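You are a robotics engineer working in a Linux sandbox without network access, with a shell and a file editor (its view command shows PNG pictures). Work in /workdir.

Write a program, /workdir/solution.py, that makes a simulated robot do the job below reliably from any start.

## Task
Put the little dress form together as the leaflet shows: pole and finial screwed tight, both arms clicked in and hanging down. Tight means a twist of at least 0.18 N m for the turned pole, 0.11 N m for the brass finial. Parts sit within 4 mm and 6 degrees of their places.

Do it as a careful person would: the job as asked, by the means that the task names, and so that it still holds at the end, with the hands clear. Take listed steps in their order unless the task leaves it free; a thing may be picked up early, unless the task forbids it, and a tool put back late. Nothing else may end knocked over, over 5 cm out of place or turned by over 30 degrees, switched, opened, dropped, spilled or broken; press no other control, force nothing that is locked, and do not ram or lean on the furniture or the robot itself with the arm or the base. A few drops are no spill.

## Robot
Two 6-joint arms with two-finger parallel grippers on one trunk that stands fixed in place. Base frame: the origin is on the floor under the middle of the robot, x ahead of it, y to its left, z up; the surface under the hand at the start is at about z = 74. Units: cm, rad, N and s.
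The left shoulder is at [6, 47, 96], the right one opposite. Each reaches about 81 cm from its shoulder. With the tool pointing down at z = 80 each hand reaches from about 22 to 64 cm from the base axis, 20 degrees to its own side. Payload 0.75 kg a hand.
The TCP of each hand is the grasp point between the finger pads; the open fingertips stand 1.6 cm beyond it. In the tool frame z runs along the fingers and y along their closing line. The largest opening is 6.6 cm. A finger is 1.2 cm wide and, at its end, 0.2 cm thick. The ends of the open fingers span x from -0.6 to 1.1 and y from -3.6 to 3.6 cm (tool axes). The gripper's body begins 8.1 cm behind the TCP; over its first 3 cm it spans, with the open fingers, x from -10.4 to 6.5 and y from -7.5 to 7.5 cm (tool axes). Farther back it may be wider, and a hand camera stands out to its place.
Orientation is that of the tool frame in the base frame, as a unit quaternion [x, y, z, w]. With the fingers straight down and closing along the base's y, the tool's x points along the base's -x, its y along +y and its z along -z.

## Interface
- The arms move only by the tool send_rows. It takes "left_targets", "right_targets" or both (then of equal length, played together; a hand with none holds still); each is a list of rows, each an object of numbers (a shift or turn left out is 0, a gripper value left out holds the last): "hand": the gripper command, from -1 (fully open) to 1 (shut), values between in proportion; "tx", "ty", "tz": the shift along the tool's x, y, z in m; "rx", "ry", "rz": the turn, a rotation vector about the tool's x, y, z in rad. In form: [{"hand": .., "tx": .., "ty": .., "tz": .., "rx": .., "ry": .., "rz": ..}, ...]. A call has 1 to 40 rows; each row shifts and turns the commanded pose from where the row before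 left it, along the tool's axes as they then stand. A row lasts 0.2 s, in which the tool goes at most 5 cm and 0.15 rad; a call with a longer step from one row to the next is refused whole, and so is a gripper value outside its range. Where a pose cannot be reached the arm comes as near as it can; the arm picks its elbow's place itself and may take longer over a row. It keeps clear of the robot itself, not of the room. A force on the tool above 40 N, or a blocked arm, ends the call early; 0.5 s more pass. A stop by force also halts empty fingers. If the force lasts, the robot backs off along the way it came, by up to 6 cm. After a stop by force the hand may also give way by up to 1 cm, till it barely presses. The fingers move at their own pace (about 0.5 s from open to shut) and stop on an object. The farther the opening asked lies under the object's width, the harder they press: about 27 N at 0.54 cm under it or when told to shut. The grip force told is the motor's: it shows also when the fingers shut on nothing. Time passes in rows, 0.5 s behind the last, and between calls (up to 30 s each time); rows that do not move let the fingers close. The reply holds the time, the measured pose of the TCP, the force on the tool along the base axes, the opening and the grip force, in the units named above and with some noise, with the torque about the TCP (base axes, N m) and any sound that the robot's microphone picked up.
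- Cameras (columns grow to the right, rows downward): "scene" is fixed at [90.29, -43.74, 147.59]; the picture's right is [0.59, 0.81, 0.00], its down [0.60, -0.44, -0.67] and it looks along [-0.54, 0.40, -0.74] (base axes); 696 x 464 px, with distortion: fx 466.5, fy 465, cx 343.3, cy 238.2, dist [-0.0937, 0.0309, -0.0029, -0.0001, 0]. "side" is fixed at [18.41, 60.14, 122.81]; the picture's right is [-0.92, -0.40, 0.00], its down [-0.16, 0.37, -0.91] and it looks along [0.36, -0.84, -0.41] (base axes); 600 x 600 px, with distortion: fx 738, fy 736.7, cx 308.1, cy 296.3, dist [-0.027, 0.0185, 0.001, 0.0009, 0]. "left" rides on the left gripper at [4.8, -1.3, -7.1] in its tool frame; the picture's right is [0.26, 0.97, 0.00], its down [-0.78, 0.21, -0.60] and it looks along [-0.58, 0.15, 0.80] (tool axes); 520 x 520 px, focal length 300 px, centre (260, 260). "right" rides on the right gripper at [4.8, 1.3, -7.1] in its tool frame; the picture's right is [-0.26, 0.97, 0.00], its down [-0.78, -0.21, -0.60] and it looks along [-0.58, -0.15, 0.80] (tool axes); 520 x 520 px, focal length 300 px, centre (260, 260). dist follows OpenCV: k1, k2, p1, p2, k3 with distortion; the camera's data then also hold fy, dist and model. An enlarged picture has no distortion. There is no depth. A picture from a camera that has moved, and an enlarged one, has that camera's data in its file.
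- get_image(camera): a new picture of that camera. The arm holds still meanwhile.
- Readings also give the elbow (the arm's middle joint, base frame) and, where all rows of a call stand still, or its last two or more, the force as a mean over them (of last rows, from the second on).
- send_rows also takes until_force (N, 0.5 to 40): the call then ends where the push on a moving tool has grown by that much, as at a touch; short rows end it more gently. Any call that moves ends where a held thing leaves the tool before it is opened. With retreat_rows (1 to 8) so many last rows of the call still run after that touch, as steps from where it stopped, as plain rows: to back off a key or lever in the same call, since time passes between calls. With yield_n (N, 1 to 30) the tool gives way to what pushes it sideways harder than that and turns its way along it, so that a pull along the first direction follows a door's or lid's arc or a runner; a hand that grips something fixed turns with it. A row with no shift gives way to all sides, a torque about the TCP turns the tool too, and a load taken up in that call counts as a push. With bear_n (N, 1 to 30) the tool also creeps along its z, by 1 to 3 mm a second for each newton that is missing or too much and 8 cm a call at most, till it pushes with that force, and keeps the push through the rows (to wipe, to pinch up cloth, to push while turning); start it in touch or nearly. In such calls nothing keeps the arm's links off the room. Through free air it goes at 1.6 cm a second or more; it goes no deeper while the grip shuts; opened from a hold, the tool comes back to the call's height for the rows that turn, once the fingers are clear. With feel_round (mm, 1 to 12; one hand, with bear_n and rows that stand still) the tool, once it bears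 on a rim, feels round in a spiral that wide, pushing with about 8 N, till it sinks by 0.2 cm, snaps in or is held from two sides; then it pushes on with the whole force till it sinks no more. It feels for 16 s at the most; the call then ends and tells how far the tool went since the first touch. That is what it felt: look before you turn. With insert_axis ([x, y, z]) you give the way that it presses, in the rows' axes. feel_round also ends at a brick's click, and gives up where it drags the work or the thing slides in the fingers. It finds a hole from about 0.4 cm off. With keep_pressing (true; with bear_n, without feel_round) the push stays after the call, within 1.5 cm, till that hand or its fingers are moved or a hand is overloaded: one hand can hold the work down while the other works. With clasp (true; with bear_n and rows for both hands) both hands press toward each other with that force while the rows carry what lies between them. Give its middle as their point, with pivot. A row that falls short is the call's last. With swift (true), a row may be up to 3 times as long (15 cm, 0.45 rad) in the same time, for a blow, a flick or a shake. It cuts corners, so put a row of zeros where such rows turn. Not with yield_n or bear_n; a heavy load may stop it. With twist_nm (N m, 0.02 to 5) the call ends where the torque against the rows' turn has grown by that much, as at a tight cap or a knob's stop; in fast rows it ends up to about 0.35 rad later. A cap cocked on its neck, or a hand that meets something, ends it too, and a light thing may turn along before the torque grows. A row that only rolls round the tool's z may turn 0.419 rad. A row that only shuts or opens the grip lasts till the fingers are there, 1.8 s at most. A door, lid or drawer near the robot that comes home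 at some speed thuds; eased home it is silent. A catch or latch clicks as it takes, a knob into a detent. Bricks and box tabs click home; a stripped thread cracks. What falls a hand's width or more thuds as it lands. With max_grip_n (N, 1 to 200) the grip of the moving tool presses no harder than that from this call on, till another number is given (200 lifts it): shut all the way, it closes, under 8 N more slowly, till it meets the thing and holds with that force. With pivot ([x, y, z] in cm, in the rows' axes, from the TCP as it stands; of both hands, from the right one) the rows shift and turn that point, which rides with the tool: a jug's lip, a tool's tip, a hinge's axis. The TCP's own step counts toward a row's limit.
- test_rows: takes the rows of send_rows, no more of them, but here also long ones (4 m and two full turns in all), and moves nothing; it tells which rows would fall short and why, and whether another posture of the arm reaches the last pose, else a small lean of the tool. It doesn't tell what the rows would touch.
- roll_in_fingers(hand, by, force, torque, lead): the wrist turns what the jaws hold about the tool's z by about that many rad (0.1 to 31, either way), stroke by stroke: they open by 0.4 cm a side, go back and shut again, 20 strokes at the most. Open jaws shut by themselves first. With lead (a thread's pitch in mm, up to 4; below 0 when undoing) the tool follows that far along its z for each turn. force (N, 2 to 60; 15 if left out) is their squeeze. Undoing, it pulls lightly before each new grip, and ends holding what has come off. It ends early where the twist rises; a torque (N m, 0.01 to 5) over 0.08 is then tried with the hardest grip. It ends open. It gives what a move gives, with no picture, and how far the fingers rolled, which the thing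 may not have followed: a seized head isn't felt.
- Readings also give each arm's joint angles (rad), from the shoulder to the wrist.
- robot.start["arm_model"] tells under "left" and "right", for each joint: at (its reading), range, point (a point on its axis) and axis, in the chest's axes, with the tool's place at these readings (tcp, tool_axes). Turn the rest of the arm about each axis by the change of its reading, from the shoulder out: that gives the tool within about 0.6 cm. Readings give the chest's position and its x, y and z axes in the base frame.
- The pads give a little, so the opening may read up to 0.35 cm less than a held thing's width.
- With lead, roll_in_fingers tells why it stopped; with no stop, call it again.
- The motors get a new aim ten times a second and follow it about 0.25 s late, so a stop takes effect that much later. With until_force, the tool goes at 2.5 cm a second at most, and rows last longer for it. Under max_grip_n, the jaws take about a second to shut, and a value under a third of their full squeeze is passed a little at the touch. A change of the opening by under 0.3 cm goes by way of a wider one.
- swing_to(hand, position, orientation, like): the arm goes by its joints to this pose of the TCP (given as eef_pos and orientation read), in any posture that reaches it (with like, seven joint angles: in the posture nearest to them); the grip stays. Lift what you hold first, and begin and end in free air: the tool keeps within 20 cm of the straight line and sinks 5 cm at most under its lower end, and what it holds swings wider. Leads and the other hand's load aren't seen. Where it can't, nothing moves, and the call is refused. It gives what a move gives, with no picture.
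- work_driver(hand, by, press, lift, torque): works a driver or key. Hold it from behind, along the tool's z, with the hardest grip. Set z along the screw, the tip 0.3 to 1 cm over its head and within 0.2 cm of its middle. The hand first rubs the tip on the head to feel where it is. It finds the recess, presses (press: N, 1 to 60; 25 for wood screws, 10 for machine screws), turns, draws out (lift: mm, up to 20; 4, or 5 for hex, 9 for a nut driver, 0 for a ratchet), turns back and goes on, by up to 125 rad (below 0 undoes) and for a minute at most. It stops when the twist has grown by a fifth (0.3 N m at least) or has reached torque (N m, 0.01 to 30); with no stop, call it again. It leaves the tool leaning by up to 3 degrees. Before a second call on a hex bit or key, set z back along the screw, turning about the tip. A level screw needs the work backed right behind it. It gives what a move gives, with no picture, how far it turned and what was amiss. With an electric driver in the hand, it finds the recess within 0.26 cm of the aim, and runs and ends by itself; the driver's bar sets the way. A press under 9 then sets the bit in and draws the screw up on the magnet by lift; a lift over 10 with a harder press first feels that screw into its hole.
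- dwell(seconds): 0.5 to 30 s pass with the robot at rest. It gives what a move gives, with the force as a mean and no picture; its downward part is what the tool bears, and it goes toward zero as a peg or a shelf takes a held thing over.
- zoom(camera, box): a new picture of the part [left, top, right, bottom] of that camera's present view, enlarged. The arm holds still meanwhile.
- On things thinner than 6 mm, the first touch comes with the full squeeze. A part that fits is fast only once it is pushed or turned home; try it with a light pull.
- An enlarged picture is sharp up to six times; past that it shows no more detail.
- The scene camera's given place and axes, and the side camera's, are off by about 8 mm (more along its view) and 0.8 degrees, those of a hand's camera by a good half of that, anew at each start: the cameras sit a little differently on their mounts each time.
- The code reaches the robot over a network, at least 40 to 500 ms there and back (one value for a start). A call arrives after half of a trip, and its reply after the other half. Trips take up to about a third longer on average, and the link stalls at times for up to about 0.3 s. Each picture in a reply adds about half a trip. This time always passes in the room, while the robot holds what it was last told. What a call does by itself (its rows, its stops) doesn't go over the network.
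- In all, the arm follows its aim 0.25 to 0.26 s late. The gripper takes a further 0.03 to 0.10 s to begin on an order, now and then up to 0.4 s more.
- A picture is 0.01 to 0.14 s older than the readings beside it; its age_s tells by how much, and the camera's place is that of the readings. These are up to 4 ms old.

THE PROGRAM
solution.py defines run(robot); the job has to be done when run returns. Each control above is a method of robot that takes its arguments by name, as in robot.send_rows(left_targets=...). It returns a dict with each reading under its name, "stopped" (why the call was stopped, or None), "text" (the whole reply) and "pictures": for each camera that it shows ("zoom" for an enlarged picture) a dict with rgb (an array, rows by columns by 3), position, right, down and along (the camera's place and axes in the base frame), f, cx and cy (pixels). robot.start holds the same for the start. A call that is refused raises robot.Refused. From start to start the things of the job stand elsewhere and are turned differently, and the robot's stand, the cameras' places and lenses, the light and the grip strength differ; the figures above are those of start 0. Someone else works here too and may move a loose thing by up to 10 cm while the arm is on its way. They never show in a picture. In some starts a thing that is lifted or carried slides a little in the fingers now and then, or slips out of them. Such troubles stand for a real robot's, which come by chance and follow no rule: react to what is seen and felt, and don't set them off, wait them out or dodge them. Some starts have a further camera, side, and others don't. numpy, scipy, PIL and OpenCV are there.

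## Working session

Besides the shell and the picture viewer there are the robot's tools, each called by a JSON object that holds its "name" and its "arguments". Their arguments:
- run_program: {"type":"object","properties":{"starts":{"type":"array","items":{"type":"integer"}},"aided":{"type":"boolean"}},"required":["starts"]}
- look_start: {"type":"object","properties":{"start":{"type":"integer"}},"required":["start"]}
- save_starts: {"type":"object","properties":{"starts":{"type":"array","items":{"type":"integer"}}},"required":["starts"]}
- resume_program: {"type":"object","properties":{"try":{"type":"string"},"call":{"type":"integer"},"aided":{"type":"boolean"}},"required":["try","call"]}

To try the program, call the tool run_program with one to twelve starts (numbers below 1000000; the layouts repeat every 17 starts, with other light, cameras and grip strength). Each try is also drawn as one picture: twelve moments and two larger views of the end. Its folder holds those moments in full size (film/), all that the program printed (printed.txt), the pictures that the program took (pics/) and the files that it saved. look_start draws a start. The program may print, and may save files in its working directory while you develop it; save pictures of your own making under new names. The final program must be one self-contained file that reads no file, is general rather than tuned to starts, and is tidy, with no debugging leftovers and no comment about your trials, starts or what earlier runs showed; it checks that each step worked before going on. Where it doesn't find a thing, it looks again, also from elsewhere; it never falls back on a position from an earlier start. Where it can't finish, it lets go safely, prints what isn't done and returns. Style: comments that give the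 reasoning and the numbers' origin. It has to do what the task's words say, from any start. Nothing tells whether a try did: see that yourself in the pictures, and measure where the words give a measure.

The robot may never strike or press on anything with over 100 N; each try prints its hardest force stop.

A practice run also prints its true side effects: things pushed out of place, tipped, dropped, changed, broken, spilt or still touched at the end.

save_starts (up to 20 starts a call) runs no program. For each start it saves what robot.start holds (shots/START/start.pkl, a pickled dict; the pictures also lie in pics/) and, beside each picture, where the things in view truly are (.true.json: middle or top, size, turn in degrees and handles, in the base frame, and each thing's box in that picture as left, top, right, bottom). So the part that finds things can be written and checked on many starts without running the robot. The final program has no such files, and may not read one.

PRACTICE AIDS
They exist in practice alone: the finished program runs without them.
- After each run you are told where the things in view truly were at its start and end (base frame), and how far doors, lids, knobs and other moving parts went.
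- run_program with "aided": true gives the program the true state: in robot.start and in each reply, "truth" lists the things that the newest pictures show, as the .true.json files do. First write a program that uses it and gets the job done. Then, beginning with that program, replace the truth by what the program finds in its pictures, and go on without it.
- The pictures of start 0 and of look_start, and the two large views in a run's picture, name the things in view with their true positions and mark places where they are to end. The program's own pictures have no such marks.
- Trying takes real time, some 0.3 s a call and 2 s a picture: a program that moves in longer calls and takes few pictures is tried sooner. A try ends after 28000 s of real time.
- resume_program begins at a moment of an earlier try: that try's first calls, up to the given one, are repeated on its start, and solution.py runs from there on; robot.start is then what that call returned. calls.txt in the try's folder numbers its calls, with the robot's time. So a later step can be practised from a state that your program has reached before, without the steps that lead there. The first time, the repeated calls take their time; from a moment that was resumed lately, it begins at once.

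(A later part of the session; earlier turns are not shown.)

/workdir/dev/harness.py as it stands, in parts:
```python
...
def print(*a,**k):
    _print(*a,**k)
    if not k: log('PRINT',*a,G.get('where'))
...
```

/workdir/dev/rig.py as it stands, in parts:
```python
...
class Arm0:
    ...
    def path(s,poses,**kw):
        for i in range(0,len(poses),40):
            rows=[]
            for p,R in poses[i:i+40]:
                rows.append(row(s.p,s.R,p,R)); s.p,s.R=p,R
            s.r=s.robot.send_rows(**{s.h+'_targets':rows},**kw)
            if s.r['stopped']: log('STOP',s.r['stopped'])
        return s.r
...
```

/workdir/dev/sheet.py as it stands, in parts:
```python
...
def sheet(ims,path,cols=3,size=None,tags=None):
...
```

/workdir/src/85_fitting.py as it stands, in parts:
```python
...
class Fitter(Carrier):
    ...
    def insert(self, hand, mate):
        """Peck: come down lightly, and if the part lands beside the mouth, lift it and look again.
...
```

```bash
cd /workdir; for s in 3 7 8 9; do grep -h "== STEP" runs/035_start$s/log.txt | awk '{print $4, $(NF-4), $(NF-2), $NF}' | tr '\n' ';'; echo; done; dmesg 2>/dev/null | grep -i "killed process" | tail -3 | cut -c1-200; cat runs/035_start6/printed.txt | tail -5; sed -n '/STEP 8/,$p' runs/035_start9/log.txt | cut -c1-190 | head -90
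```

```text
0 0 0 0;1 269.1 1563 174;1 303.1 1602 177;2 355.4 1663 179;3 436.4 1780 183;4 675.5 2097 190;5 779.8 2244 194;6 883.5 2394 198;7 970.0 2515 203;8 1314.4 3116 220;9 1433.8 3370 225;10 1540.2 3605 231;
0 0 0 1;1 272.8 1571 171;2 412.9 1752 203;3 486.9 1848 207;4 702.1 2128 212;5 798.5 2255 216;5 997.3 2539 228;6 1075.7 2643 231;7 1153.9 2735 234;8 1498.5 3378 249;9 1611.5 3613 253;10 1717.0 3852 258;
0 0 1 1;1 285.6 1583 191;2 351.4 1663 194;3 449.6 1788 198;4 825.2 2300 206;5 934.6 2447 209;6 1042.8 2589 213;7 1230.9 2798 226;8 1534.2 3414 234;9 1645.9 3642 239;10 1770.4 3923 245;
0 0 0 0;1 266.1 1560 180;2 381.9 1722 193;3 442.9 1808 197;4 660.2 2121 204;5 737.7 2241 208;6 819.9 2363 213;7 905.7 2489 218;8 1163.8 2990 227;8 1402.4 3499 238;
499 == STEP 8 8, the first padded arm t 1163.8 real 2990 cpu 227
499 >> take padded arm right cost 1.7 pitch 100 -> [36. -3. 75.]
500  r follow37 53.25 -11.53 81.04 F -2 -0 0.7 q [ 0.67  0.94  0.91 -0.12  1.21  0.81]
501 v501_right f494 arm 0.88/1/0.9
502  r follow5 53.18 -12.38 80.39 F -1 -1 0.1
503  r grip1 53.20 -12.37 80.40 F 1 -0 -0.2 gap 3.97 0.1
504  r follow7 54.11 -12.13 78.00 F -4 -2 -0.3
505 v505_right f440 arm 0.85/1/0.8
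506  r follow7 54.29 -12.18 75.99 F -6 -4 1.2
507  r follow5 54.29 -12.20 75.96 F 0 -1 1.3
508  r grip1 54.41 -12.15 75.97 F 1 1 -0.1 gap 1.65 26.0
509  r follow7 54.26 -12.22 78.04 F 4 3 -1.6
510  r follow5 54.33 -12.21 78.74 F 4 4 -2.0
511 v511_right f364 arm 0.93/0/0.4 d[-0.02 -0.02  0.09]
511 >> put_down padded arm right cost 1.7 pitch 100 -> [36. -3. 75.]
513  r follow46 39.01 -3.18 76.78 F -3 -3 0.3 q [ 0.85  0.97  1.01  0.2   1.27 -1.93]
514 v514_right f378 arm 0.89/1/0.3
515  r feed 41.61 -4.96 77.65 F -5 -5 1.7
516  r feed 41.13 -4.38 77.21 F -5 -6 0.6
517  r feed 41.33 -4.61 76.49 F -5 -6 1.5
518  r feed 41.40 -4.60 76.23 F -5 -5 0.9
519  r feed 41.48 -4.52 76.10 F -4 -3 1.6
520  r feed 41.47 -4.51 75.95 F -5 -5 4.2
521  r feed 41.50 -4.47 75.95 F -6 -5 6.1
522  r feed 41.55 -4.40 75.94 F -6 -8 9.0
522 >> let_go right   
523  r grip1 41.55 -4.41 75.95 F 2 1 0.0 gap 2.67 0.0
524  r follow8 42.46 -4.82 80.10 F 5 6 -1.3
525 v525_right f431 arm 0.73/4/0.8 d[ 0.69  0.24 -0.  ]
525    padded arm est [42.33 -5.21 74.85] est-true [ 0.73 -0.51 -0.55] tilt est 88.7 true 150 yaw -117.0
525 >> arrange padded arm  right cost 0.7 pitch 90 -> [ 37.   9. 100.] cpu 1.7
525 >> straddle left brass finial
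526  l follow37 36.86 13.57 111.31 F 2 -0 0.9 q [-0.8   0.4   0.84 -0.05  1.94  0.03]
527 v527_left f784 foot 1.00/3/0.2 d[-0.23  0.2   0.01], torso 0.65/6/0.7 d[-0.19  0.01  0.14], cap 0.98/9/0.5 d[-0.09  0.14 -0.03], finial 0.79/0/1.0, arm 0.74/1/0.2 d[-0.12 -0.01 -0.07]
528  l follow5 36.79 13.61 111.35 F 5 -4 2.8
529  l follow8 36.56 13.87 108.06 F 2 -1 0.3
529 >> present left  
529 >> regrip left brass finial  
530  l grip1 36.54 13.79 108.05 F 4 -3 1.6 gap 3.39 0.1
531  l roll7 36.52 13.91 107.96 F 2 -2 0.6 Mz 0.01
532 v532_left f642 foot 0.99/1/0.2 d[-0.04  0.24 -0.  ], torso 0.52/5/0.8 d[-0.02  0.16  0.04], cap 0.95/0/0.5 d[0.01 0.1  0.01], finial 0.72/2/1.0
532 v532_left f642 foot 0.99/1/0.2 d[-0.04  0.24 -0.  ], torso 0.52/5/0.8 d[-0.02  0.16  0.04], cap 0.95/0/0.5 d[0.01 0.1  0.01], finial 0.72/2/1.0, foot 0.99/0/0.2 d[-0.04  0.24 -0.  ], tor
533  l follow5 36.47 13.91 107.96 F -2 2 -1.9
534  l follow5 36.72 13.92 108.00 F -4 4 -3.3
535  l grip1 36.73 13.91 108.02 F -3 4 0.0 gap 2.38 16.7
536  l roll1 36.79 13.91 108.02 F -3 4 0.3 Mz -0.04
537 v537_left f743 foot 1.00/1/0.2 d[ 0.04 -0.09  0.01], torso 0.88/10/0.7, cap 0.89/14/0.4 d[ 0.04  0.14 -0.05], finial 0.73/3/0.7
537 >> regrip left brass finial  
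538  l grip1 36.78 13.85 108.06 F -3 3 -3.0 gap 3.39 0.1
539  l roll1 36.82 13.84 108.07 F -0 0 0.4 Mz 0.05
540 v540_left f658 foot 0.99/0/0.1, torso 0.92/3/0.7 d[-0.07 -0.15 -0.09], cap 0.92/1/0.6, finial 0.81/1/1.0
541  l follow5 36.71 13.54 107.94 F -0 0 -0.1
542  l follow5 36.75 13.76 107.83 F -0 0 -0.4
543  l grip1 36.77 13.77 107.83 F 0 0 -0.6 gap 2.38 17.1
544  l roll1 36.75 13.77 107.82 F 2 -2 0.4 Mz -0.01
545 v545_left f703 torso 0.95/5/0.7 d[ 0.03  0.05 -0.08], foot 0.99/1/0.3, cap 0.90/7/0.4 d[ 0.01  0.09 -0.03], finial 0.78/2/0.7
545 >> take padded arm right cost 0.7 pitch 90 -> [ 37.   9. 100.]
547  r follow47 39.36 -3.10 80.85 F 5 6 -1.8 q [0.9  0.9  1.   0.03 1.31 1.33]
548 v548_right f522 arm 0.80/3/1.0 d[-0.23  0.12 -0.02]
549  r grip1 39.40 -3.22 80.88 F 0 0 -1.6 gap 4.18 0.0
550  r follow8 39.43 -2.96 78.31 F -2 -1 0.5
551 v551_right f482 arm 0.78/1/1.0
552  r follow7 39.19 -2.85 75.86 F -2 -1 0.5
553  r grip1 39.20 -2.83 75.86 F -4 -6 0.4 gap 1.94 25.9
554  r follow7 39.05 -2.93 78.26 F -2 -2 -1.5
555  r follow5 39.26 -2.72 78.92 F 1 0 -1.4
556 v556_right f411 arm 0.76/2/0.5 d[ 0.01 -0.05  0.12]
558  r follow58 36.15 3.72 97.91 F 0 -1 -0.1 q [ 1.36  0.81  1.28 -1.68  1.46 -1.12]
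559 v559_left f670 torso 0.98/0/0.5, cap 0.97/0/0.3, finial 0.80/1/0.8, arm 0.79/0/0.9 d[ 0.14  0.01 -0.03]
560 v560_right f417 torso 0.87/0/0.2, arm 0.68/3/0.4 d[0.14 0.01 0.19], torso 0.87/3/0.1 d[-0.09  0.01 -0.04]
560 >> plug left right 
561  r follow6 35.63 4.75 96.73 F 0 -1 -0.6
562  r feed 35.77 5.39 98.01 F -1 -6 0.1
563 v563_left f740 torso 0.96/0/0.4, cap 0.99/0/0.3, finial 0.80/1/0.6, arm 0.78/1/0.9
564 v564_right f443 torso 0.86/1/0.2 d[-0.08 -0.02 -0.04], arm 0.70/1/0.4
565  r feed 35.75 5.54 97.10 F 0 7 -2.0
566  r feed 35.87 5.75 97.29 F -1 -4 -0.8
567  r feed 35.96 6.00 97.84 F -1 -6 0.6
568 v568_left f743 torso 0.97/1/0.4, cap 0.95/0/0.3, finial 0.76/0/0.6, arm 0.77/0/0.9
569 v569_right f443 torso 0.83/0/0.2, arm 0.69/0/0.4
570  r feed 35.97 6.17 97.68 F -1 -2 1.1
571  r feed 35.90 6.35 97.59 F -2 -7 1.1
572  r feed 35.92 6.52 97.49 F -2 -6 2.0
573  r feed 35.96 6.75 97.45 F -1 -9 1.0
574 v574_left f743 torso 0.94/0/0.4, cap 0.96/0/0.3, finial 0.79/0/0.6, arm 0.81/0/0.8
575 v575_right f446 torso 0.85/1/0.2, arm 0.70/0/0.3
575 >> standing_out padded arm  0.57 aside 0.14 cpu 0.0
576  r feed 35.97 6.78 97.35 F -0 -1 -0.5
577  r feed 36.05 6.92 97.40 F -4 -12 1.4
577 >> press left right  
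```

```bash
cd /workdir; cat dev/sheet.py; grep -h "padded arm est" runs/035_start9/log.txt | cut -c1-150; sed -n '/STEP 8/,$p' runs/035_start9/log.txt | cut -c1-170 | sed -n 91,150p | grep -v feed
```

```text
import sys,pickle,numpy as np
from PIL import Image,ImageDraw
def sheet(ims,path,cols=3,size=None,tags=None):
    ims=[Image.fromarray(i) if isinstance(i,np.ndarray) else i for i in ims]
    if size: ims=[i.resize((size,int(size*i.height/i.width)),Image.LANCZOS) for i in ims]
    w=max(i.width for i in ims);h=max(i.height for i in ims)
    W=Image.new('RGB',(w*cols,h*((len(ims)+cols-1)//cols)))
    for j,im in enumerate(ims):
        W.paste(im,((j%cols)*w,(j//cols)*h))
        if tags: ImageDraw.Draw(W).text(((j%cols)*w+4,(j//cols)*h+4),str(tags[j]),fill=(255,0,255))
    W.save(path)
43    padded arm est [ 53.92 -11.58  74.9 ] est-true [0.92 0.02 0.  ] tilt est 89.2 true 90 yaw -10.0
43    padded arm est [58.07 -3.53 74.81] est-true [ 0.87  0.07 -0.09] tilt est 88.4 true 90 yaw 176.0
525    padded arm est [42.33 -5.21 74.85] est-true [ 0.73 -0.51 -0.55] tilt est 88.7 true 150 yaw -117.0
632    padded arm est [38.47 -3.71 74.85] est-true [ 0.97  0.19 -0.55] tilt est 88.7 true 150 yaw -22.0
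586  r follow7 35.83 4.69 96.77 F 0 -0 -1.1
588 v588_left f747 torso 0.93/8/0.4 d[-0.09  0.07 -0.02], cap 0.89/3/0.3, finial 0.73/3/0.6, arm 0.62/6/1.0 d[ 0.16  0.07 -0.11]
589 v589_right f447 torso 0.83/5/0.2 d[-0.07  0.09  0.03], arm 0.65/7/0.4 d[-0.08 -0.05 -0.25]
593 v593_left f750 torso 0.96/10/0.4, cap 0.97/0/0.3, finial 0.72/0/0.6, arm 0.74/5/0.9 d[-0.12 -0.08  0.09]
594 v594_right f433 torso 0.79/1/0.2, arm 0.61/0/0.4
594 v594_right f433 torso 0.79/1/0.2, arm 0.61/0/0.4, torso 0.79/1/0.2, arm 0.67/2/0.4 d[0.66 0.12 0.15], arm 0.67/2/0.4 d[0.66 0.12 0.15]
595 v595_left f555 torso 0.93/10/0.5, foot 1.00/0/0.3, cap 0.89/1/0.4, finial 0.78/0/1.0, arm 0.77/1/0.9 d[0.06 0.01 0.51]
596 v596_right f429 torso 0.85/1/0.2, arm 0.75/1/0.4
601 v601_left f747 torso 0.96/0/0.4, cap 0.99/0/0.3, finial 0.80/0/0.6, arm 0.85/1/0.8
602 v602_right f441 torso 0.77/0/0.2, arm 0.78/0/0.3
602 >> standing_out padded arm  0.43 aside 0.35 cpu 0.0
604 >> press left right  
613  r follow7 35.52 4.88 96.90 F 0 2 -2.1
615 v615_left f740 torso 0.73/4/0.4 d[-0.02  0.12 -0.  ], cap 0.29/1/0.3, finial 0.72/31/0.7 d[-0.02 -0.18  0.03], arm 0.28/4/0.8 d[-0.22 -0.04  0.03]
615 v615_left f740 torso 0.73/4/0.4 d[-0.02  0.12 -0.  ], cap 0.29/1/0.3, finial 0.72/31/0.7 d[-0.02 -0.18  0.03], arm 0.28/4/0.8 d[-0.22 -0.04  0.03], torso 0.97/3/0.4 d
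616 v616_right f300 torso 0.80/1/0.2, arm 0.79/1/0.4 d[-0.37 -0.1   0.02]
617 v617_left f452 torso 0.92/1/0.6, foot 1.01/0/0.3, finial 0.81/1/1.0, cap 0.91/0/0.3, arm 0.63/2/0.9 d[-0.12  0.02  0.3 ], arm 0.63/2/0.9 d[-0.12  0.02  0.3 ]
618 v618_right f300 torso 0.84/0/0.2, arm 0.77/1/0.4 d[-0.57 -0.16  0.04]
618 PRINT Step 8, the first padded arm: the padded arm is not seen at the shoulder. ['finish', 'work', 'f', 'add_arm', 'hang', 'plug']
618 >> recover
618 >> free_hand right
620  r relax1 35.81 5.24 97.41 F -0 4 -1.4
621  r follow5 35.72 4.83 97.54 F 0 2 -0.6
621 >> put_down padded arm right cost 1.7 pitch 0 -> [36. -9. 75.]
622  r follow40 36.21 -6.17 79.29 F -1 -2 0.7 q [ 1.03  0.69  1.49 -0.37  0.93  0.11]
623 v623_right f300 arm 0.73/2/0.4 d[-0.06 -0.42 -0.28]
629 >> let_go right   
630  r grip1 36.79 -6.57 76.25 F -0 -3 9.9 gap 2.67 0.1
631  r follow8 35.07 -6.71 80.43 F -0 0 -1.4
632 v632_right f502 arm 0.74/4/0.7 d[ 0.11 -0.43  0.01]
632    padded arm est [38.47 -3.71 74.85] est-true [ 0.97  0.19 -0.55] tilt est 88.7 true 150 yaw -22.0
632 >> free_hand left
634  l relax1 36.78 13.49 107.89 F 2 -2 3.8
635  l grip1 36.81 13.48 107.90 F 0 -0 1.0 gap 4.0 0.1
636  l follow8 36.72 13.61 113.17 F -0 0 -1.2
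636 >> look_round
638  l follow42 33.97 38.66 111.07 F 2 0 1.8 q [-0.29 -0.46  1.91 -0.02  1.34  0.01]
639  r follow30 33.69 -38.49 110.96 F 1 -0 0.7 q [ 0.27 -0.47  1.92  0.03  1.34 -0.03]
640 v640_scene f795 foot 1.01/3/0.6 d[-0.2  -0.06  0.15], dish 0.89/3/0.8, torso 0.95/9/0.7 d[-0.06 -0.12  0.32], arm 0.85/1/0.5
641 v641_side f1242 foot 0.97/4/0.6 d[-0.16  0.29  0.06], dish 0.90/1/0.9 d[ 0.05 -0.13 -0.05], torso 0.93/2/0.8 d[-0.    0.15 -0.  ], pole 0.81/1/0.4, arm 0.93/0/1.0, ar
642  l follow13 30.20 27.12 102.07 F -2 2 -1.7 q [-0.61 -0.2   1.93 -0.14  1.36  0.17]
642 >> aim left      True cpu 0.1
643 v643_left f300 foot 1.00/1/0.5, dish 0.73/1/0.6, torso 0.83/3/0.6 d[ 0.03 -0.02 -0.11], cap 0.86/1/0.6, finial 0.80/1/0.7, arm 0.58/4/0.6 d[-0.05 -0.13  0.11]
```

```bash
cd /workdir; cat > dev/pics.py <<'EOF'
"""python3 dev/pics.py RUN_DIR call call ... -> /tmp/s.png (overlays)"""
import sys,glob
sys.path.insert(0,'/workdir/dev')
from sheet import *
d=glob.glob('/workdir/runs/'+sys.argv[1]+'*')[0]
fs=[glob.glob('%s/v%03d_*.jpg'%(d,int(c)))[0] for c in sys.argv[2:]]
sheet([Image.open(f).convert('RGB') for f in fs],'/tmp/s.png',cols=min(3,len(fs)) if len(fs)!=4 else 2,size=440 if len(fs)>4 or len(fs)==3 else 520)
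EOF
python3 dev/pics.py 035_start9 511 514 525 556 574 575
```

```text
(no output)
```

View /tmp/s.png

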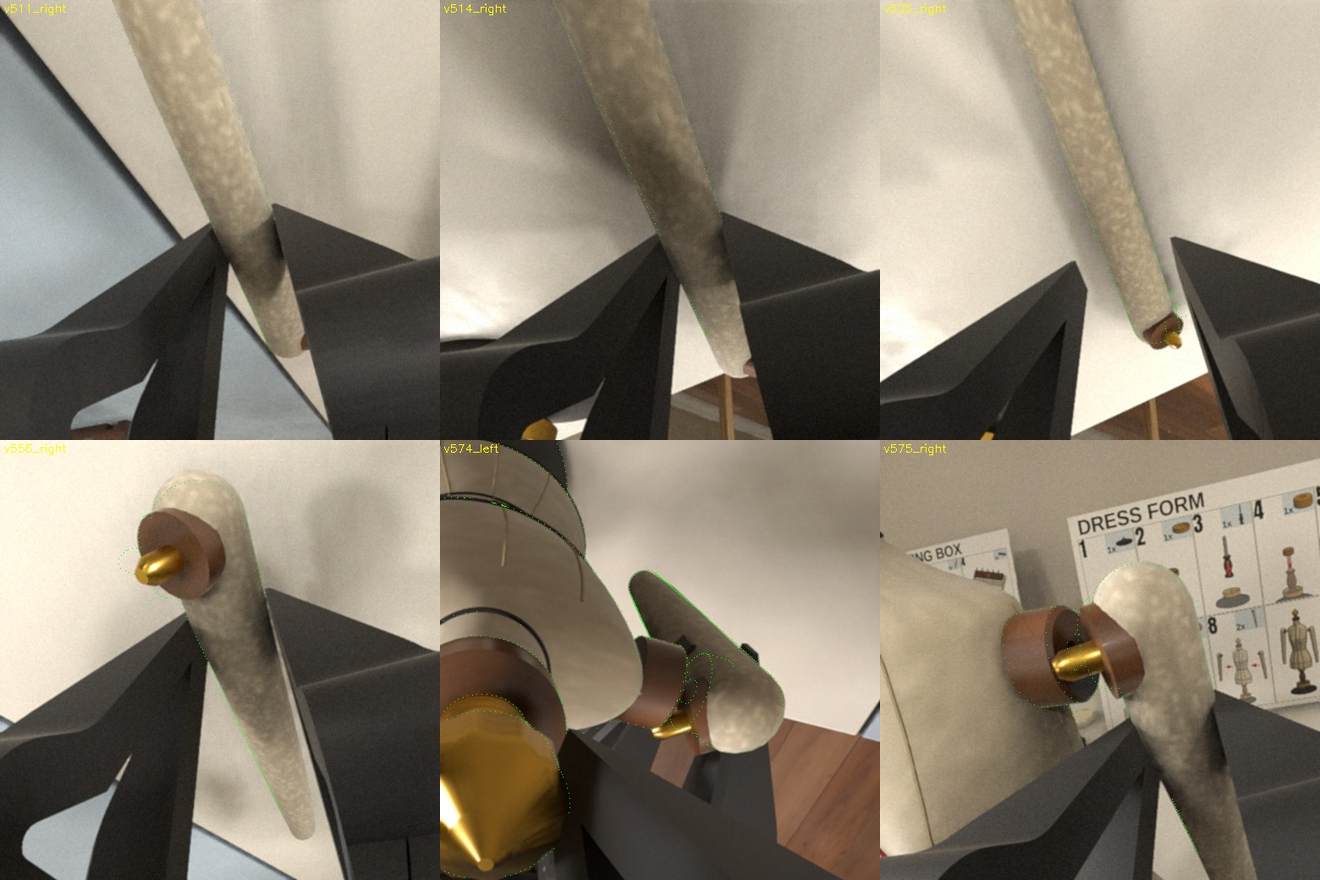

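```bash
cd /workdir; grep "padded arm est" runs/03[125]*/log.txt | awk -F: '{print $1,$2}' | sed 's/runs.//; s/.log.txt//; s/padded arm est//' | awk '$2>60' | cut -c1-150; grep -B12 -m1 "^.*let_go" <(sed -n '/take padded arm/,$p' runs/032_start11/log.txt) | cut -c1-120; python3 - <<'EOF'
import json,glob
for t in json.load(open(glob.glob('/workdir/shots/9/pics/*scene*.true.json')[0])).get('things',[]) if isinstance(json.load(open(glob.glob('/workdir/shots/9/pics/*scene*.true.json')[0])),dict) else json.load(open(glob.glob('/workdir/shots/9/pics/*scene*.true.json')[0])):
    if 'arm' in t['name']: print(t)
EOF
```

```text
032_start11 95     [37.7  -3.6  74.85] est-true [ 0.2  -0.4  -0.05] tilt est 88.8 true 90 yaw 99.0
032_start11 632     [31.   10.18 93.59] est-true [ 0.2  -0.22  0.09] tilt est 0.7 true 90 yaw -47.0
032_start11 674     [40.28 -5.84 74.85] est-true [ 0.18 -0.44 -0.05] tilt est 88.7 true 90 yaw -180.0
032_start11 731     [35.19  8.26 93.62] est-true [ 0.19 -0.24  0.02] tilt est 0.3 true 90 yaw 0.0
032_start5 90     [48.28 -7.64 74.85] est-true [ 0.08 -0.34 -0.05] tilt est 88.8 true 90 yaw -171.0
035_start3 612     [35.48  5.91 93.56] est-true [-0.52  0.61  0.06] tilt est 0.3 true 90 yaw -2.0
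035_start3 665     [31.17  7.75 93.5 ] est-true [-0.63  0.65  0.  ] tilt est 1.0 true 91 yaw -45.0
035_start7 713     [40.4  11.75 93.59] est-true [0.   0.05 0.09] tilt est 0.8 true 90 yaw 14.0
035_start7 768     [33.25 19.25 93.56] est-true [-0.05  0.05  0.06] tilt est 0.3 true 90 yaw -106.0
035_start8 597     [31.75  5.89 93.58] est-true [ 0.25  0.09 -0.02] tilt est 0.5 true 90 yaw -15.0
035_start8 647     [29.05  7.4  93.53] est-true [0.15 0.1  0.03] tilt est 0.2 true 90 yaw -46.0
035_start9 525     [42.33 -5.21 74.85] est-true [ 0.73 -0.51 -0.55] tilt est 88.7 true 150 yaw -117.0
035_start9 632     [38.47 -3.71 74.85] est-true [ 0.97  0.19 -0.55] tilt est 88.7 true 150 yaw -22.0
81  l follow21 38.26 -0.63 76.50 F -1 1 0.3 q [-0.89  0.85  1.31 -0.32  0.74  0.8 ]
82 v082_left f690 arm 0.96/0/0.5
83  l feed 37.61 2.71 77.29 F 3 -5 -2.6
84  l feed 37.50 2.62 77.20 F 2 -2 -0.2
85  l feed 37.66 2.49 77.26 F -4 3 1.3
86  l feed 37.72 2.47 77.01 F -4 3 0.7
87  l feed 37.78 2.45 76.74 F -3 3 1.4
88  l feed 37.81 2.40 76.54 F -2 3 1.6
89  l feed 37.85 2.41 76.19 F -3 2 2.1
90  l feed 37.86 2.39 75.97 F -4 4 3.3
91  l feed 37.93 2.31 75.96 F -2 3 4.7
92  l feed 38.01 2.20 75.96 F -5 4 8.3
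92 >> let_go left   
{'name': 'padded arm', 'centre': [53.0, -11.6, 74.9], 'size': [2.0, 15.5, 3.6], 'yaw': -10.0, 'tilt': 90, 'foot_top_z': [73.7, 76.1], 'box': [329, 337, 429, 379]}
{'name': 'padded arm', 'centre': [57.2, -3.6, 74.9], 'size': [2.0, 15.5, 3.6], 'yaw': 176.0, 'tilt': 90, 'foot_top_z': [73.7, 76.1], 'box': [330, 287, 425, 318]}
```

```bash
cd /workdir; sed -n '/STEP 5/,/PRINT/p' runs/035_start7/log.txt | cut -c1-150 | awk '/feed/{printf "%s:%s,%s,%s/%s ",$1,$4,$5,$6,$NF; next}{print}' | head -70 | cut -c1-330
```

```text
304 == STEP 5 5, the torso t 798.5 real 2255 cpu 216
304 >> arrange padded arm   right cost 0.9 pitch 90 -> [ 40.  13. 100.] cpu 0.0
304 >> arrange padded arm   right cost 0.8 pitch 90 -> [ 34.  19. 100.] cpu 0.0
304 >> arrange linen torso  left cost 1.0 pitch 60 -> [39. 17. 84.] cpu 0.7
304 >> take linen torso left cost 1.0 pitch 60 -> [39. 17. 84.]
305  r follow38 33.61 -38.90 110.11 F 1 -1 0.7 q [ 0.27 -0.46  1.92  0.03  1.34 -0.02]
306  l follow31 28.59 -19.72 96.37 F 2 -2 1.2 q [-1.31  0.75  1.08  0.74  0.4  -0.86]
307 v307_left f443 torso 0.88/1/0.5 d[ 0.1   0.1  -0.03], arm 0.83/1/0.6
308  l grip1 28.60 -19.66 96.34 F -0 4 -0.7 gap 4.88 0.1
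309  l follow8 29.86 -21.90 94.57 F 0 3 0.5
310 v310_left f429 torso 0.90/1/0.5, arm 0.76/0/0.5
311  l follow6 30.67 -23.41 93.71 F -1 6 -0.7
312  l follow5 30.71 -23.33 93.29 F 2 -8 0.0
313  l follow5 30.71 -23.27 93.36 F 1 -4 0.5
314  l grip1 30.65 -23.42 94.03 F 0 3 1.0 gap 2.71 32.1
315  l follow8 30.53 -23.37 95.22 F 1 -5 -2.3
316  l follow6 30.68 -23.39 96.90 F 0 -5 -3.1
317 v317_left f389 torso 0.55/2/0.3 d[0.08 0.12 0.01]
317 v317_left f389 torso 0.55/2/0.3 d[0.08 0.12 0.01], torso 0.56/2/0.3 d[0.03 0.16 0.01]
319  l follow41 38.01 17.81 111.52 F -0 2 -2.0 q [-1.13  0.07  1.62  1.03  1.41 -1.66]
320 v320_left f408 torso 0.52/2/0.3 d[ 0.19 -0.04  0.01]
320 v320_left f408 torso 0.52/2/0.3 d[ 0.19 -0.04  0.01], torso 0.51/7/0.3 d[-1.25 -0.48 -0.04]
321  r follow31 41.43 8.23 94.15 F -5 -5 0.5 q [ 0.8   1.02  0.47  0.71  1.34 -1.13]
321 >> aim right    True cpu 0.2
322 v322_right f300 foot 1.00/1/0.3 d[ 0.03  0.1  -0.  ], dish 0.84/3/0.8, pole 0.85/2/0.7, collar 0.88/3/0.9, torso 0.70/7/0.7 d[0.61 0.15 0.14]
322 >> insert left 
323  l follow6 38.33 17.24 110.75 F -0 0 -2.1
324:38.35,17.13,110.41/-0.4 325 v325_right f356 pole 0.90/0/0.5, collar 0.89/1/0.9, torso 0.64/1/0.7
326:38.29,17.16,109.98/0.0 327:38.27,17.15,109.75/0.7 328:38.31,17.12,109.44/-0.1 329:38.38,17.16,109.33/2.0 330:38.39,17.18,109.31/3.7 331 v331_right f356 pole 0.94/0/0.4, collar 0.87/0/0.9, torso 0.60/7/0.7 d[-0.37 -0.13  0.04]
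331 v331_right f356 pole 0.94/0/0.4, collar 0.87/0/0.9, torso 0.60/7/0.7 d[-0.37 -0.13  0.04], pole 0.94/0/0.4, collar 0.87/0/0.9, torso 0.62/2/0.7 d[
332 v332_right f356 pole 0.95/0/0.4, collar 0.87/0/0.9, torso 0.60/6/0.7 d[-0.33 -0.1   0.02]
332 v332_right f356 pole 0.95/0/0.4, collar 0.87/0/0.9, torso 0.60/6/0.7 d[-0.33 -0.1   0.02], pole 0.95/0/0.4, collar 0.87/0/0.9, torso 0.59/1/0.7 d[
333  l follow6 38.28 17.21 110.37 F 0 2 -3.6
334:38.28,17.15,110.34/-2.8 335 v335_right f300 foot 1.00/0/0.3, dish 0.86/3/0.8, pole 0.86/1/0.6, collar 0.88/1/0.9, torso 0.65/4/0.7 d[-0.3  -0.13 -0.03]
336:38.45,17.13,110.28/0.2 337:38.46,17.16,110.00/-0.5 338:38.47,17.22,109.64/0.3 339:38.49,17.30,109.42/-0.2 340:38.56,17.29,109.32/1.6 341:38.61,17.29,109.31/2.9 342:38.66,17.32,109.30/4.3 343 v343_right f357 pole 0.92/0/0.4, collar 0.89/0/0.9, torso 0.55/9/0.7 d[-0.41 -0.18  0.04]
343 v343_right f357 pole 0.92/0/0.4, collar 0.89/0/0.9, torso 0.55/9/0.7 d[-0.41 -0.18  0.04], pole 0.92/0/0.4, collar 0.89/0/0.9, torso 0.60/1/0.7 d[
344 v344_right f357 pole 0.93/0/0.4, collar 0.89/0/0.9, torso 0.53/9/0.7 d[-0.38 -0.18  0.04]
344 v344_right f357 pole 0.93/0/0.4, collar 0.89/0/0.9, torso 0.53/9/0.7 d[-0.38 -0.18  0.04], pole 0.93/0/0.4, collar 0.89/0/0.9, torso 0.61/2/0.7 d[
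345  l follow6 38.50 17.15 110.70 F 1 -0 -1.6
346:38.50,17.06,110.34/-0.6 347 v347_right f300 foot 1.00/0/0.3, dish 0.84/2/0.8, pole 0.87/0/0.6, collar 0.88/0/0.9, torso 0.65/5/0.7 d[-0.46 -0.14 -0.03]
348:38.51,17.16,110.12/0.0 349:38.52,17.17,109.92/0.2 350:38.51,17.11,109.60/-0.5 351:38.49,17.13,109.39/-0.5 352:38.52,17.09,109.29/2.2 353:38.56,17.06,109.30/3.4 354 v354_right f357 pole 0.95/0/0.4, collar 0.88/0/0.9, torso 0.59/5/0.7 d[-0.29 -0.09  0.05]
354 v354_right f357 pole 0.95/0/0.4, collar 0.88/0/0.9, torso 0.59/5/0.7 d[-0.29 -0.09  0.05], pole 0.95/0/0.4, collar 0.88/0/0.9, torso 0.60/1/0.7 d[
355 v355_right f358 pole 0.92/0/0.4, collar 0.90/0/0.9, torso 0.58/4/0.8 d[-0.26 -0.13  0.05]
355 v355_right f358 pole 0.92/0/0.4, collar 0.90/0/0.9, torso 0.58/4/0.8 d[-0.26 -0.13  0.05], pole 0.92/0/0.4, collar 0.90/0/0.9, torso 0.61/3/0.7 d[
356  l follow6 38.58 17.13 110.48 F 0 0 -3.2
357:38.51,17.00,110.39/-2.0 358 v358_right f300 foot 1.00/1/0.3, dish 0.83/1/0.8, pole 0.88/1/0.6, collar 0.86/0/0.9, torso 0.66/4/0.7 d[-0.29 -0.02  0.09]
359:38.28,17.34,110.04/-0.7 360:38.23,17.35,109.83/-0.2 361:38.23,17.30,109.49/-0.7 362:38.25,17.28,109.34/-0.6 363:38.27,17.26,109.30/1.4 364:38.28,17.23,109.27/3.7 365 v365_right f358 pole 0.89/0/0.4, collar 0.88/0/0.9, torso 0.60/8/0.7 d[-0.37 -0.14  0.07]
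365 v365_right f358 pole 0.89/0/0.4, collar 0.88/0/0.9, torso 0.60/8/0.7 d[-0.37 -0.14  0.07], pole 0.89/0/0.4, collar 0.88/0/0.9, torso 0.61/4/0.7 d[
366 v366_right f358 pole 0.91/0/0.4, collar 0.88/0/0.9, torso 0.62/5/0.7 d[-0.3  -0.11  0.01]
366 >> standing_out linen torso  4.97 aside 0.14 cpu 0.0
367  l follow6 38.21 17.25 110.58 F 0 -1 -2.7
368:38.10,17.20,110.33/-1.1 369 v369_right f358 pole 0.92/0/0.5, collar 0.89/0/0.9, torso 0.64/1/0.7
370:38.15,17.27,109.94/-1.0 371:38.20,17.40,109.63/-0.7 372:38.20,17.42,109.58/0.0 373:38.21,17.49,109.40/-0.2 374:38.25,17.49,109.27/1.7 375:38.34,17.47,109.25/2.7 376:38.31,17.41,109.24/5.2 377 v377_right f359 pole 0.93/0/0.4, collar 0.90/0/0.9, torso 0.63/8/0.7 d[-0.41 -0.13  0.05]
377 >> standing_out linen torso  4.98 aside 0.09 cpu 0.0
378  l follow6 38.08 17.15 110.73 F -1 -0 -3.4
379:38.19,17.17,110.33/0.2 380 v380_right f359 pole 0.93/0/0.5, collar 0.85/0/0.9, torso 0.63/0/0.7
381:38.17,17.21,109.96/-0.1 382:38.16,17.23,109.72/0.2 383:38.17,17.17,109.33/-0.3 384:38.24,17.20,109.23/1.2 385:38.27,17.23,109.24/3.5 386 v386_right f359 pole 0.92/0/0.4, collar 0.89/0/0.9, torso 0.62/4/0.7 d[-0.28 -0.13  0.05]
386 v386_right f359 pole 0.92/0/0.4, collar 0.89/0/0.9, torso 0.62/4/0.7 d[-0.28 -0.13  0.05], pole 0.92/0/0.4, collar 0.89/0/0.9, torso 0.61/1/0.7 d[
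387 v387_right f360 pole 0.93/0/0.4, collar 0.87/0/0.9, torso 0.62/4/0.7 d[-0.29 -0.11  0.04]
387 >> standing_out linen torso  4.99 aside 0.13 cpu 0.0
387 PRINT Step 5, the torso: the linen torso does not go onto the turned pole. ['finish', 'work', 'f', 'put_torso_on', 'put_on', 'mount', 'insert']
412 == STEP 5 5, the torso t 997.3 real 2539 cpu 228
412 >> arrange padded arm   right cost 0.9 pitch 90 -> [ 40.  13. 100.] cpu 0.0
412 >> arrange padded arm   right cost 0.8 pitch 90 -> [ 34.  19. 100.] cpu 0.0
412 >> arrange linen torso  left cost 0.1 pitch 10 -> [39. 18. 84.] cpu 0.5
412 >> take linen torso left cost 0.1 pitch 10 -> [39. 18. 84.]
413  l follow13 37.27 35.10 99.83 F -0 0 -0.2 q [-0.37 -0.15  1.96  0.01  1.18 -0.17]
414 v414_left f758 torso 0.60/3/0.9
414 v414_left f758 torso 0.60/3/0.9, torso 0.79/9/1.0 d[ 0.1  -0.03  0.03]
415  l follow7 37.13 34.74 99.80 F -2 0 -1.7
```

```bash
cd /workdir; for s in 3 7 8 9; do echo S$s; grep -h "standing_out\|>> insert\|>> plug" runs/035_start$s/log.txt | sed 's/>> //; s/standing_out //; s/ cpu.*//; s/aside //; s/\(iron\|pin\|turned\|brass\|linen\|neck\|padded\) //; s/  */ /g' | awk '{$1="";printf "%s;",$0}'; echo; grep -h "roll1 " runs/035_start$s/log.txt | awk '{printf "%s ",$NF}'; echo; grep -c "regrip" runs/035_start$s/log.txt; grep -h TEXT runs/035_start$s/log.txt | cut -c1-150 | grep -v twist | sed 's/^[0-9]* //' | sort | uniq -c | sort -rn | head -5; done
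```

```text
S3
 insert left; dish 1.82 0.21; dish 0.88 0.06; dish 0.03 0.13; dish -0.01 0.05; insert right; pole 0.60 0.02; pole 0.38 0.01; pole 0.38 0.00; pole -0.04 0.00; insert left; collar 5.33 0.02; collar -0.05 0.03; collar 0.03 0.03; insert left; torso 4.82 0.40; torso 3.78 0.07; torso 0.04 0.11; torso 0.05 0.01; insert left; cap 1.06 0.11; cap -0.00 0.34; cap 0.01 0.01; insert left; finial 0.46 0.03; finial 0.46 0.00; finial 0.46 0.01; finial 0.03 0.01; plug left right; arm 0.77 0.12; arm 0.70 0.08; arm 0.06 0.00; plug left right; arm 0.70 0.08; arm 0.07 0.01;
0.2 0.17 0.2 0.23 0.27 0.25 0.31 0.27 0.16 0.2 0.26 0.28 0.22 0.27 0.24 0.26 -0.03 
17
      2 TEXT send_rows heard: snap [('heard', 'snap'), ('stops so far', 1)]
      1 TEXT send_rows stopped in row 7 (left hand): the torque grew by the amount asked; the commanded pose is now the measured one [('stops so far', 1),
      1 TEXT send_rows stopped in row 4 (left hand): the torque grew by the amount asked; the commanded pose is now the measured one [('stopped in row 4 (
      1 TEXT send_rows left hand out of reach, approached as far as the arm can: row 27 (row 27: the arm would meet the robot's body; short by 1.2 cm and 
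S7
 insert left; dish 1.81 0.28; dish 1.01 0.14; dish 0.01 0.16; dish -0.04 0.02; insert left; pole 0.63 0.05; pole 0.41 0.03; pole 0.41 0.01; pole -0.02 0.01; insert left; collar 5.22 0.02; collar -0.08 0.10; collar 0.03 0.03; insert left; torso 4.97 0.14; torso 4.98 0.09; torso 4.99 0.13; insert left; torso 3.72 0.04; torso 0.09 0.05; torso 0.08 0.02; insert left; cap 0.98 0.03; cap 0.02 0.07; cap -0.04 0.02; insert left; finial 0.48 0.04; finial 0.47 0.06; finial 0.48 0.03; finial -0.02 0.05; plug left right; arm 0.65 0.02; arm 0.06 0.00; plug left right; arm 0.56 0.07; arm 0.01 0.00;
0.19 0.22 0.22 0.3 0.31 0.28 0.25 0.21 0.1 0.33 0.43 0.46 0.51 0.51 0.45 0.42 0.17 0.22 0.25 0.22 0.22 0.27 0.28 0.27 0.1 
18
      2 TEXT send_rows heard: snap [('heard', 'snap')]
      1 TEXT send_rows stopped in row 7 (left hand): the torque grew by the amount asked; the commanded pose is now the measured one [('stopped in row 7 (
      1 TEXT send_rows stopped in row 5 (left hand): the torque grew by the amount asked; the commanded pose is now the measured one [('stopped in row 5 (
      1 TEXT send_rows stopped in row 2 (left hand): the torque grew by the amount asked; the commanded pose is now the measured one [('stopped in row 2 (
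S8
 insert left; dish 0.88 0.08; dish 0.01 0.11; dish -0.03 0.04; insert right; pole 0.53 0.04; pole 0.40 0.04; pole 0.37 0.01; pole -0.05 0.02; insert right; collar 5.31 0.08; collar -0.08 0.03; collar -0.08 0.03; insert left; torso 3.95 0.06; torso 0.09 0.11; torso 0.06 0.01; insert left; cap 1.08 0.14; cap -0.02 0.17; cap -0.02 0.01; insert left; finial 0.45 0.03; finial 0.45 0.05; finial 0.48 0.01; finial -0.02 0.04; plug left right; arm 0.39 0.05; arm 0.05 0.01; plug left right; arm 0.56 0.15; arm 0.03 0.00;
0.2 0.19 0.23 0.3 0.34 0.38 0.35 0.29 0.21 0.18 0.17 0.16 0.24 0.2 0.19 0.18 -0.06 
23
      2 TEXT send_rows heard: snap [('heard', 'snap')]
      1 TEXT send_rows stopped in row 7 (left hand): the torque grew by the amount asked; the commanded pose is now the measured one [('stopped in row 7 (
      1 TEXT send_rows stopped in row 13 (left hand): the torque grew by the amount asked; the commanded pose is now the measured one [('stopped in row 13
S9
 insert left; dish 0.99 0.05; dish 0.02 0.04; dish 0.02 0.01; insert left; pole 0.59 0.07; pole 0.42 0.07; pole 0.38 0.00; pole -0.02 0.03; insert left; collar 5.30 0.09; collar -0.04 0.09; collar 0.02 0.04; insert left; torso 4.06 0.10; torso 0.11 0.15; torso 0.11 0.02; insert left; cap 0.97 0.15; cap -0.02 0.15; cap -0.00 0.02; insert left; finial 0.45 0.06; finial 0.45 0.08; finial 0.47 0.01; finial -0.02 0.05; plug left right; arm 0.57 0.14; arm 0.43 0.35; plug left right; arm 0.43 0.14;
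0.13 0.18 0.23 0.23 0.27 0.28 0.34 0.38 0.23 0.22 0.2 0.28 0.29 0.26 0.3 0.27 -0.04 0.05 -0.01 -0.07 
19
      1 TEXT send_rows stopped in row 13 (left hand): the torque grew by the amount asked; the commanded pose is now the measured one [('stopped in row 13
      1 TEXT send_rows stopped in row 12 (left hand): the torque grew by the amount asked; the commanded pose is now the measured one [('stopped in row 12
```

```bash
cd /workdir; grep -h "linen torso est" runs/035_start7/log.txt | cut -c1-130; python3 dev/pics.py 035_start7 307 310 317 325 331 414
```

```text
41    linen torso est [ 31.13 -24.09  84.97] est-true [ 0.13 -0.09 -0.03] tilt est 0.0 true 0 yaw -104.0
403    linen torso est [37.87 34.98 84.95] est-true [-0.53  0.38 -0.05] tilt est 0.0 true 0 yaw 78.0
456    linen torso est [38.94 17.68 95.47] est-true [-0.06  0.18  0.17] tilt est 0.1 true 0 yaw 33.0
```

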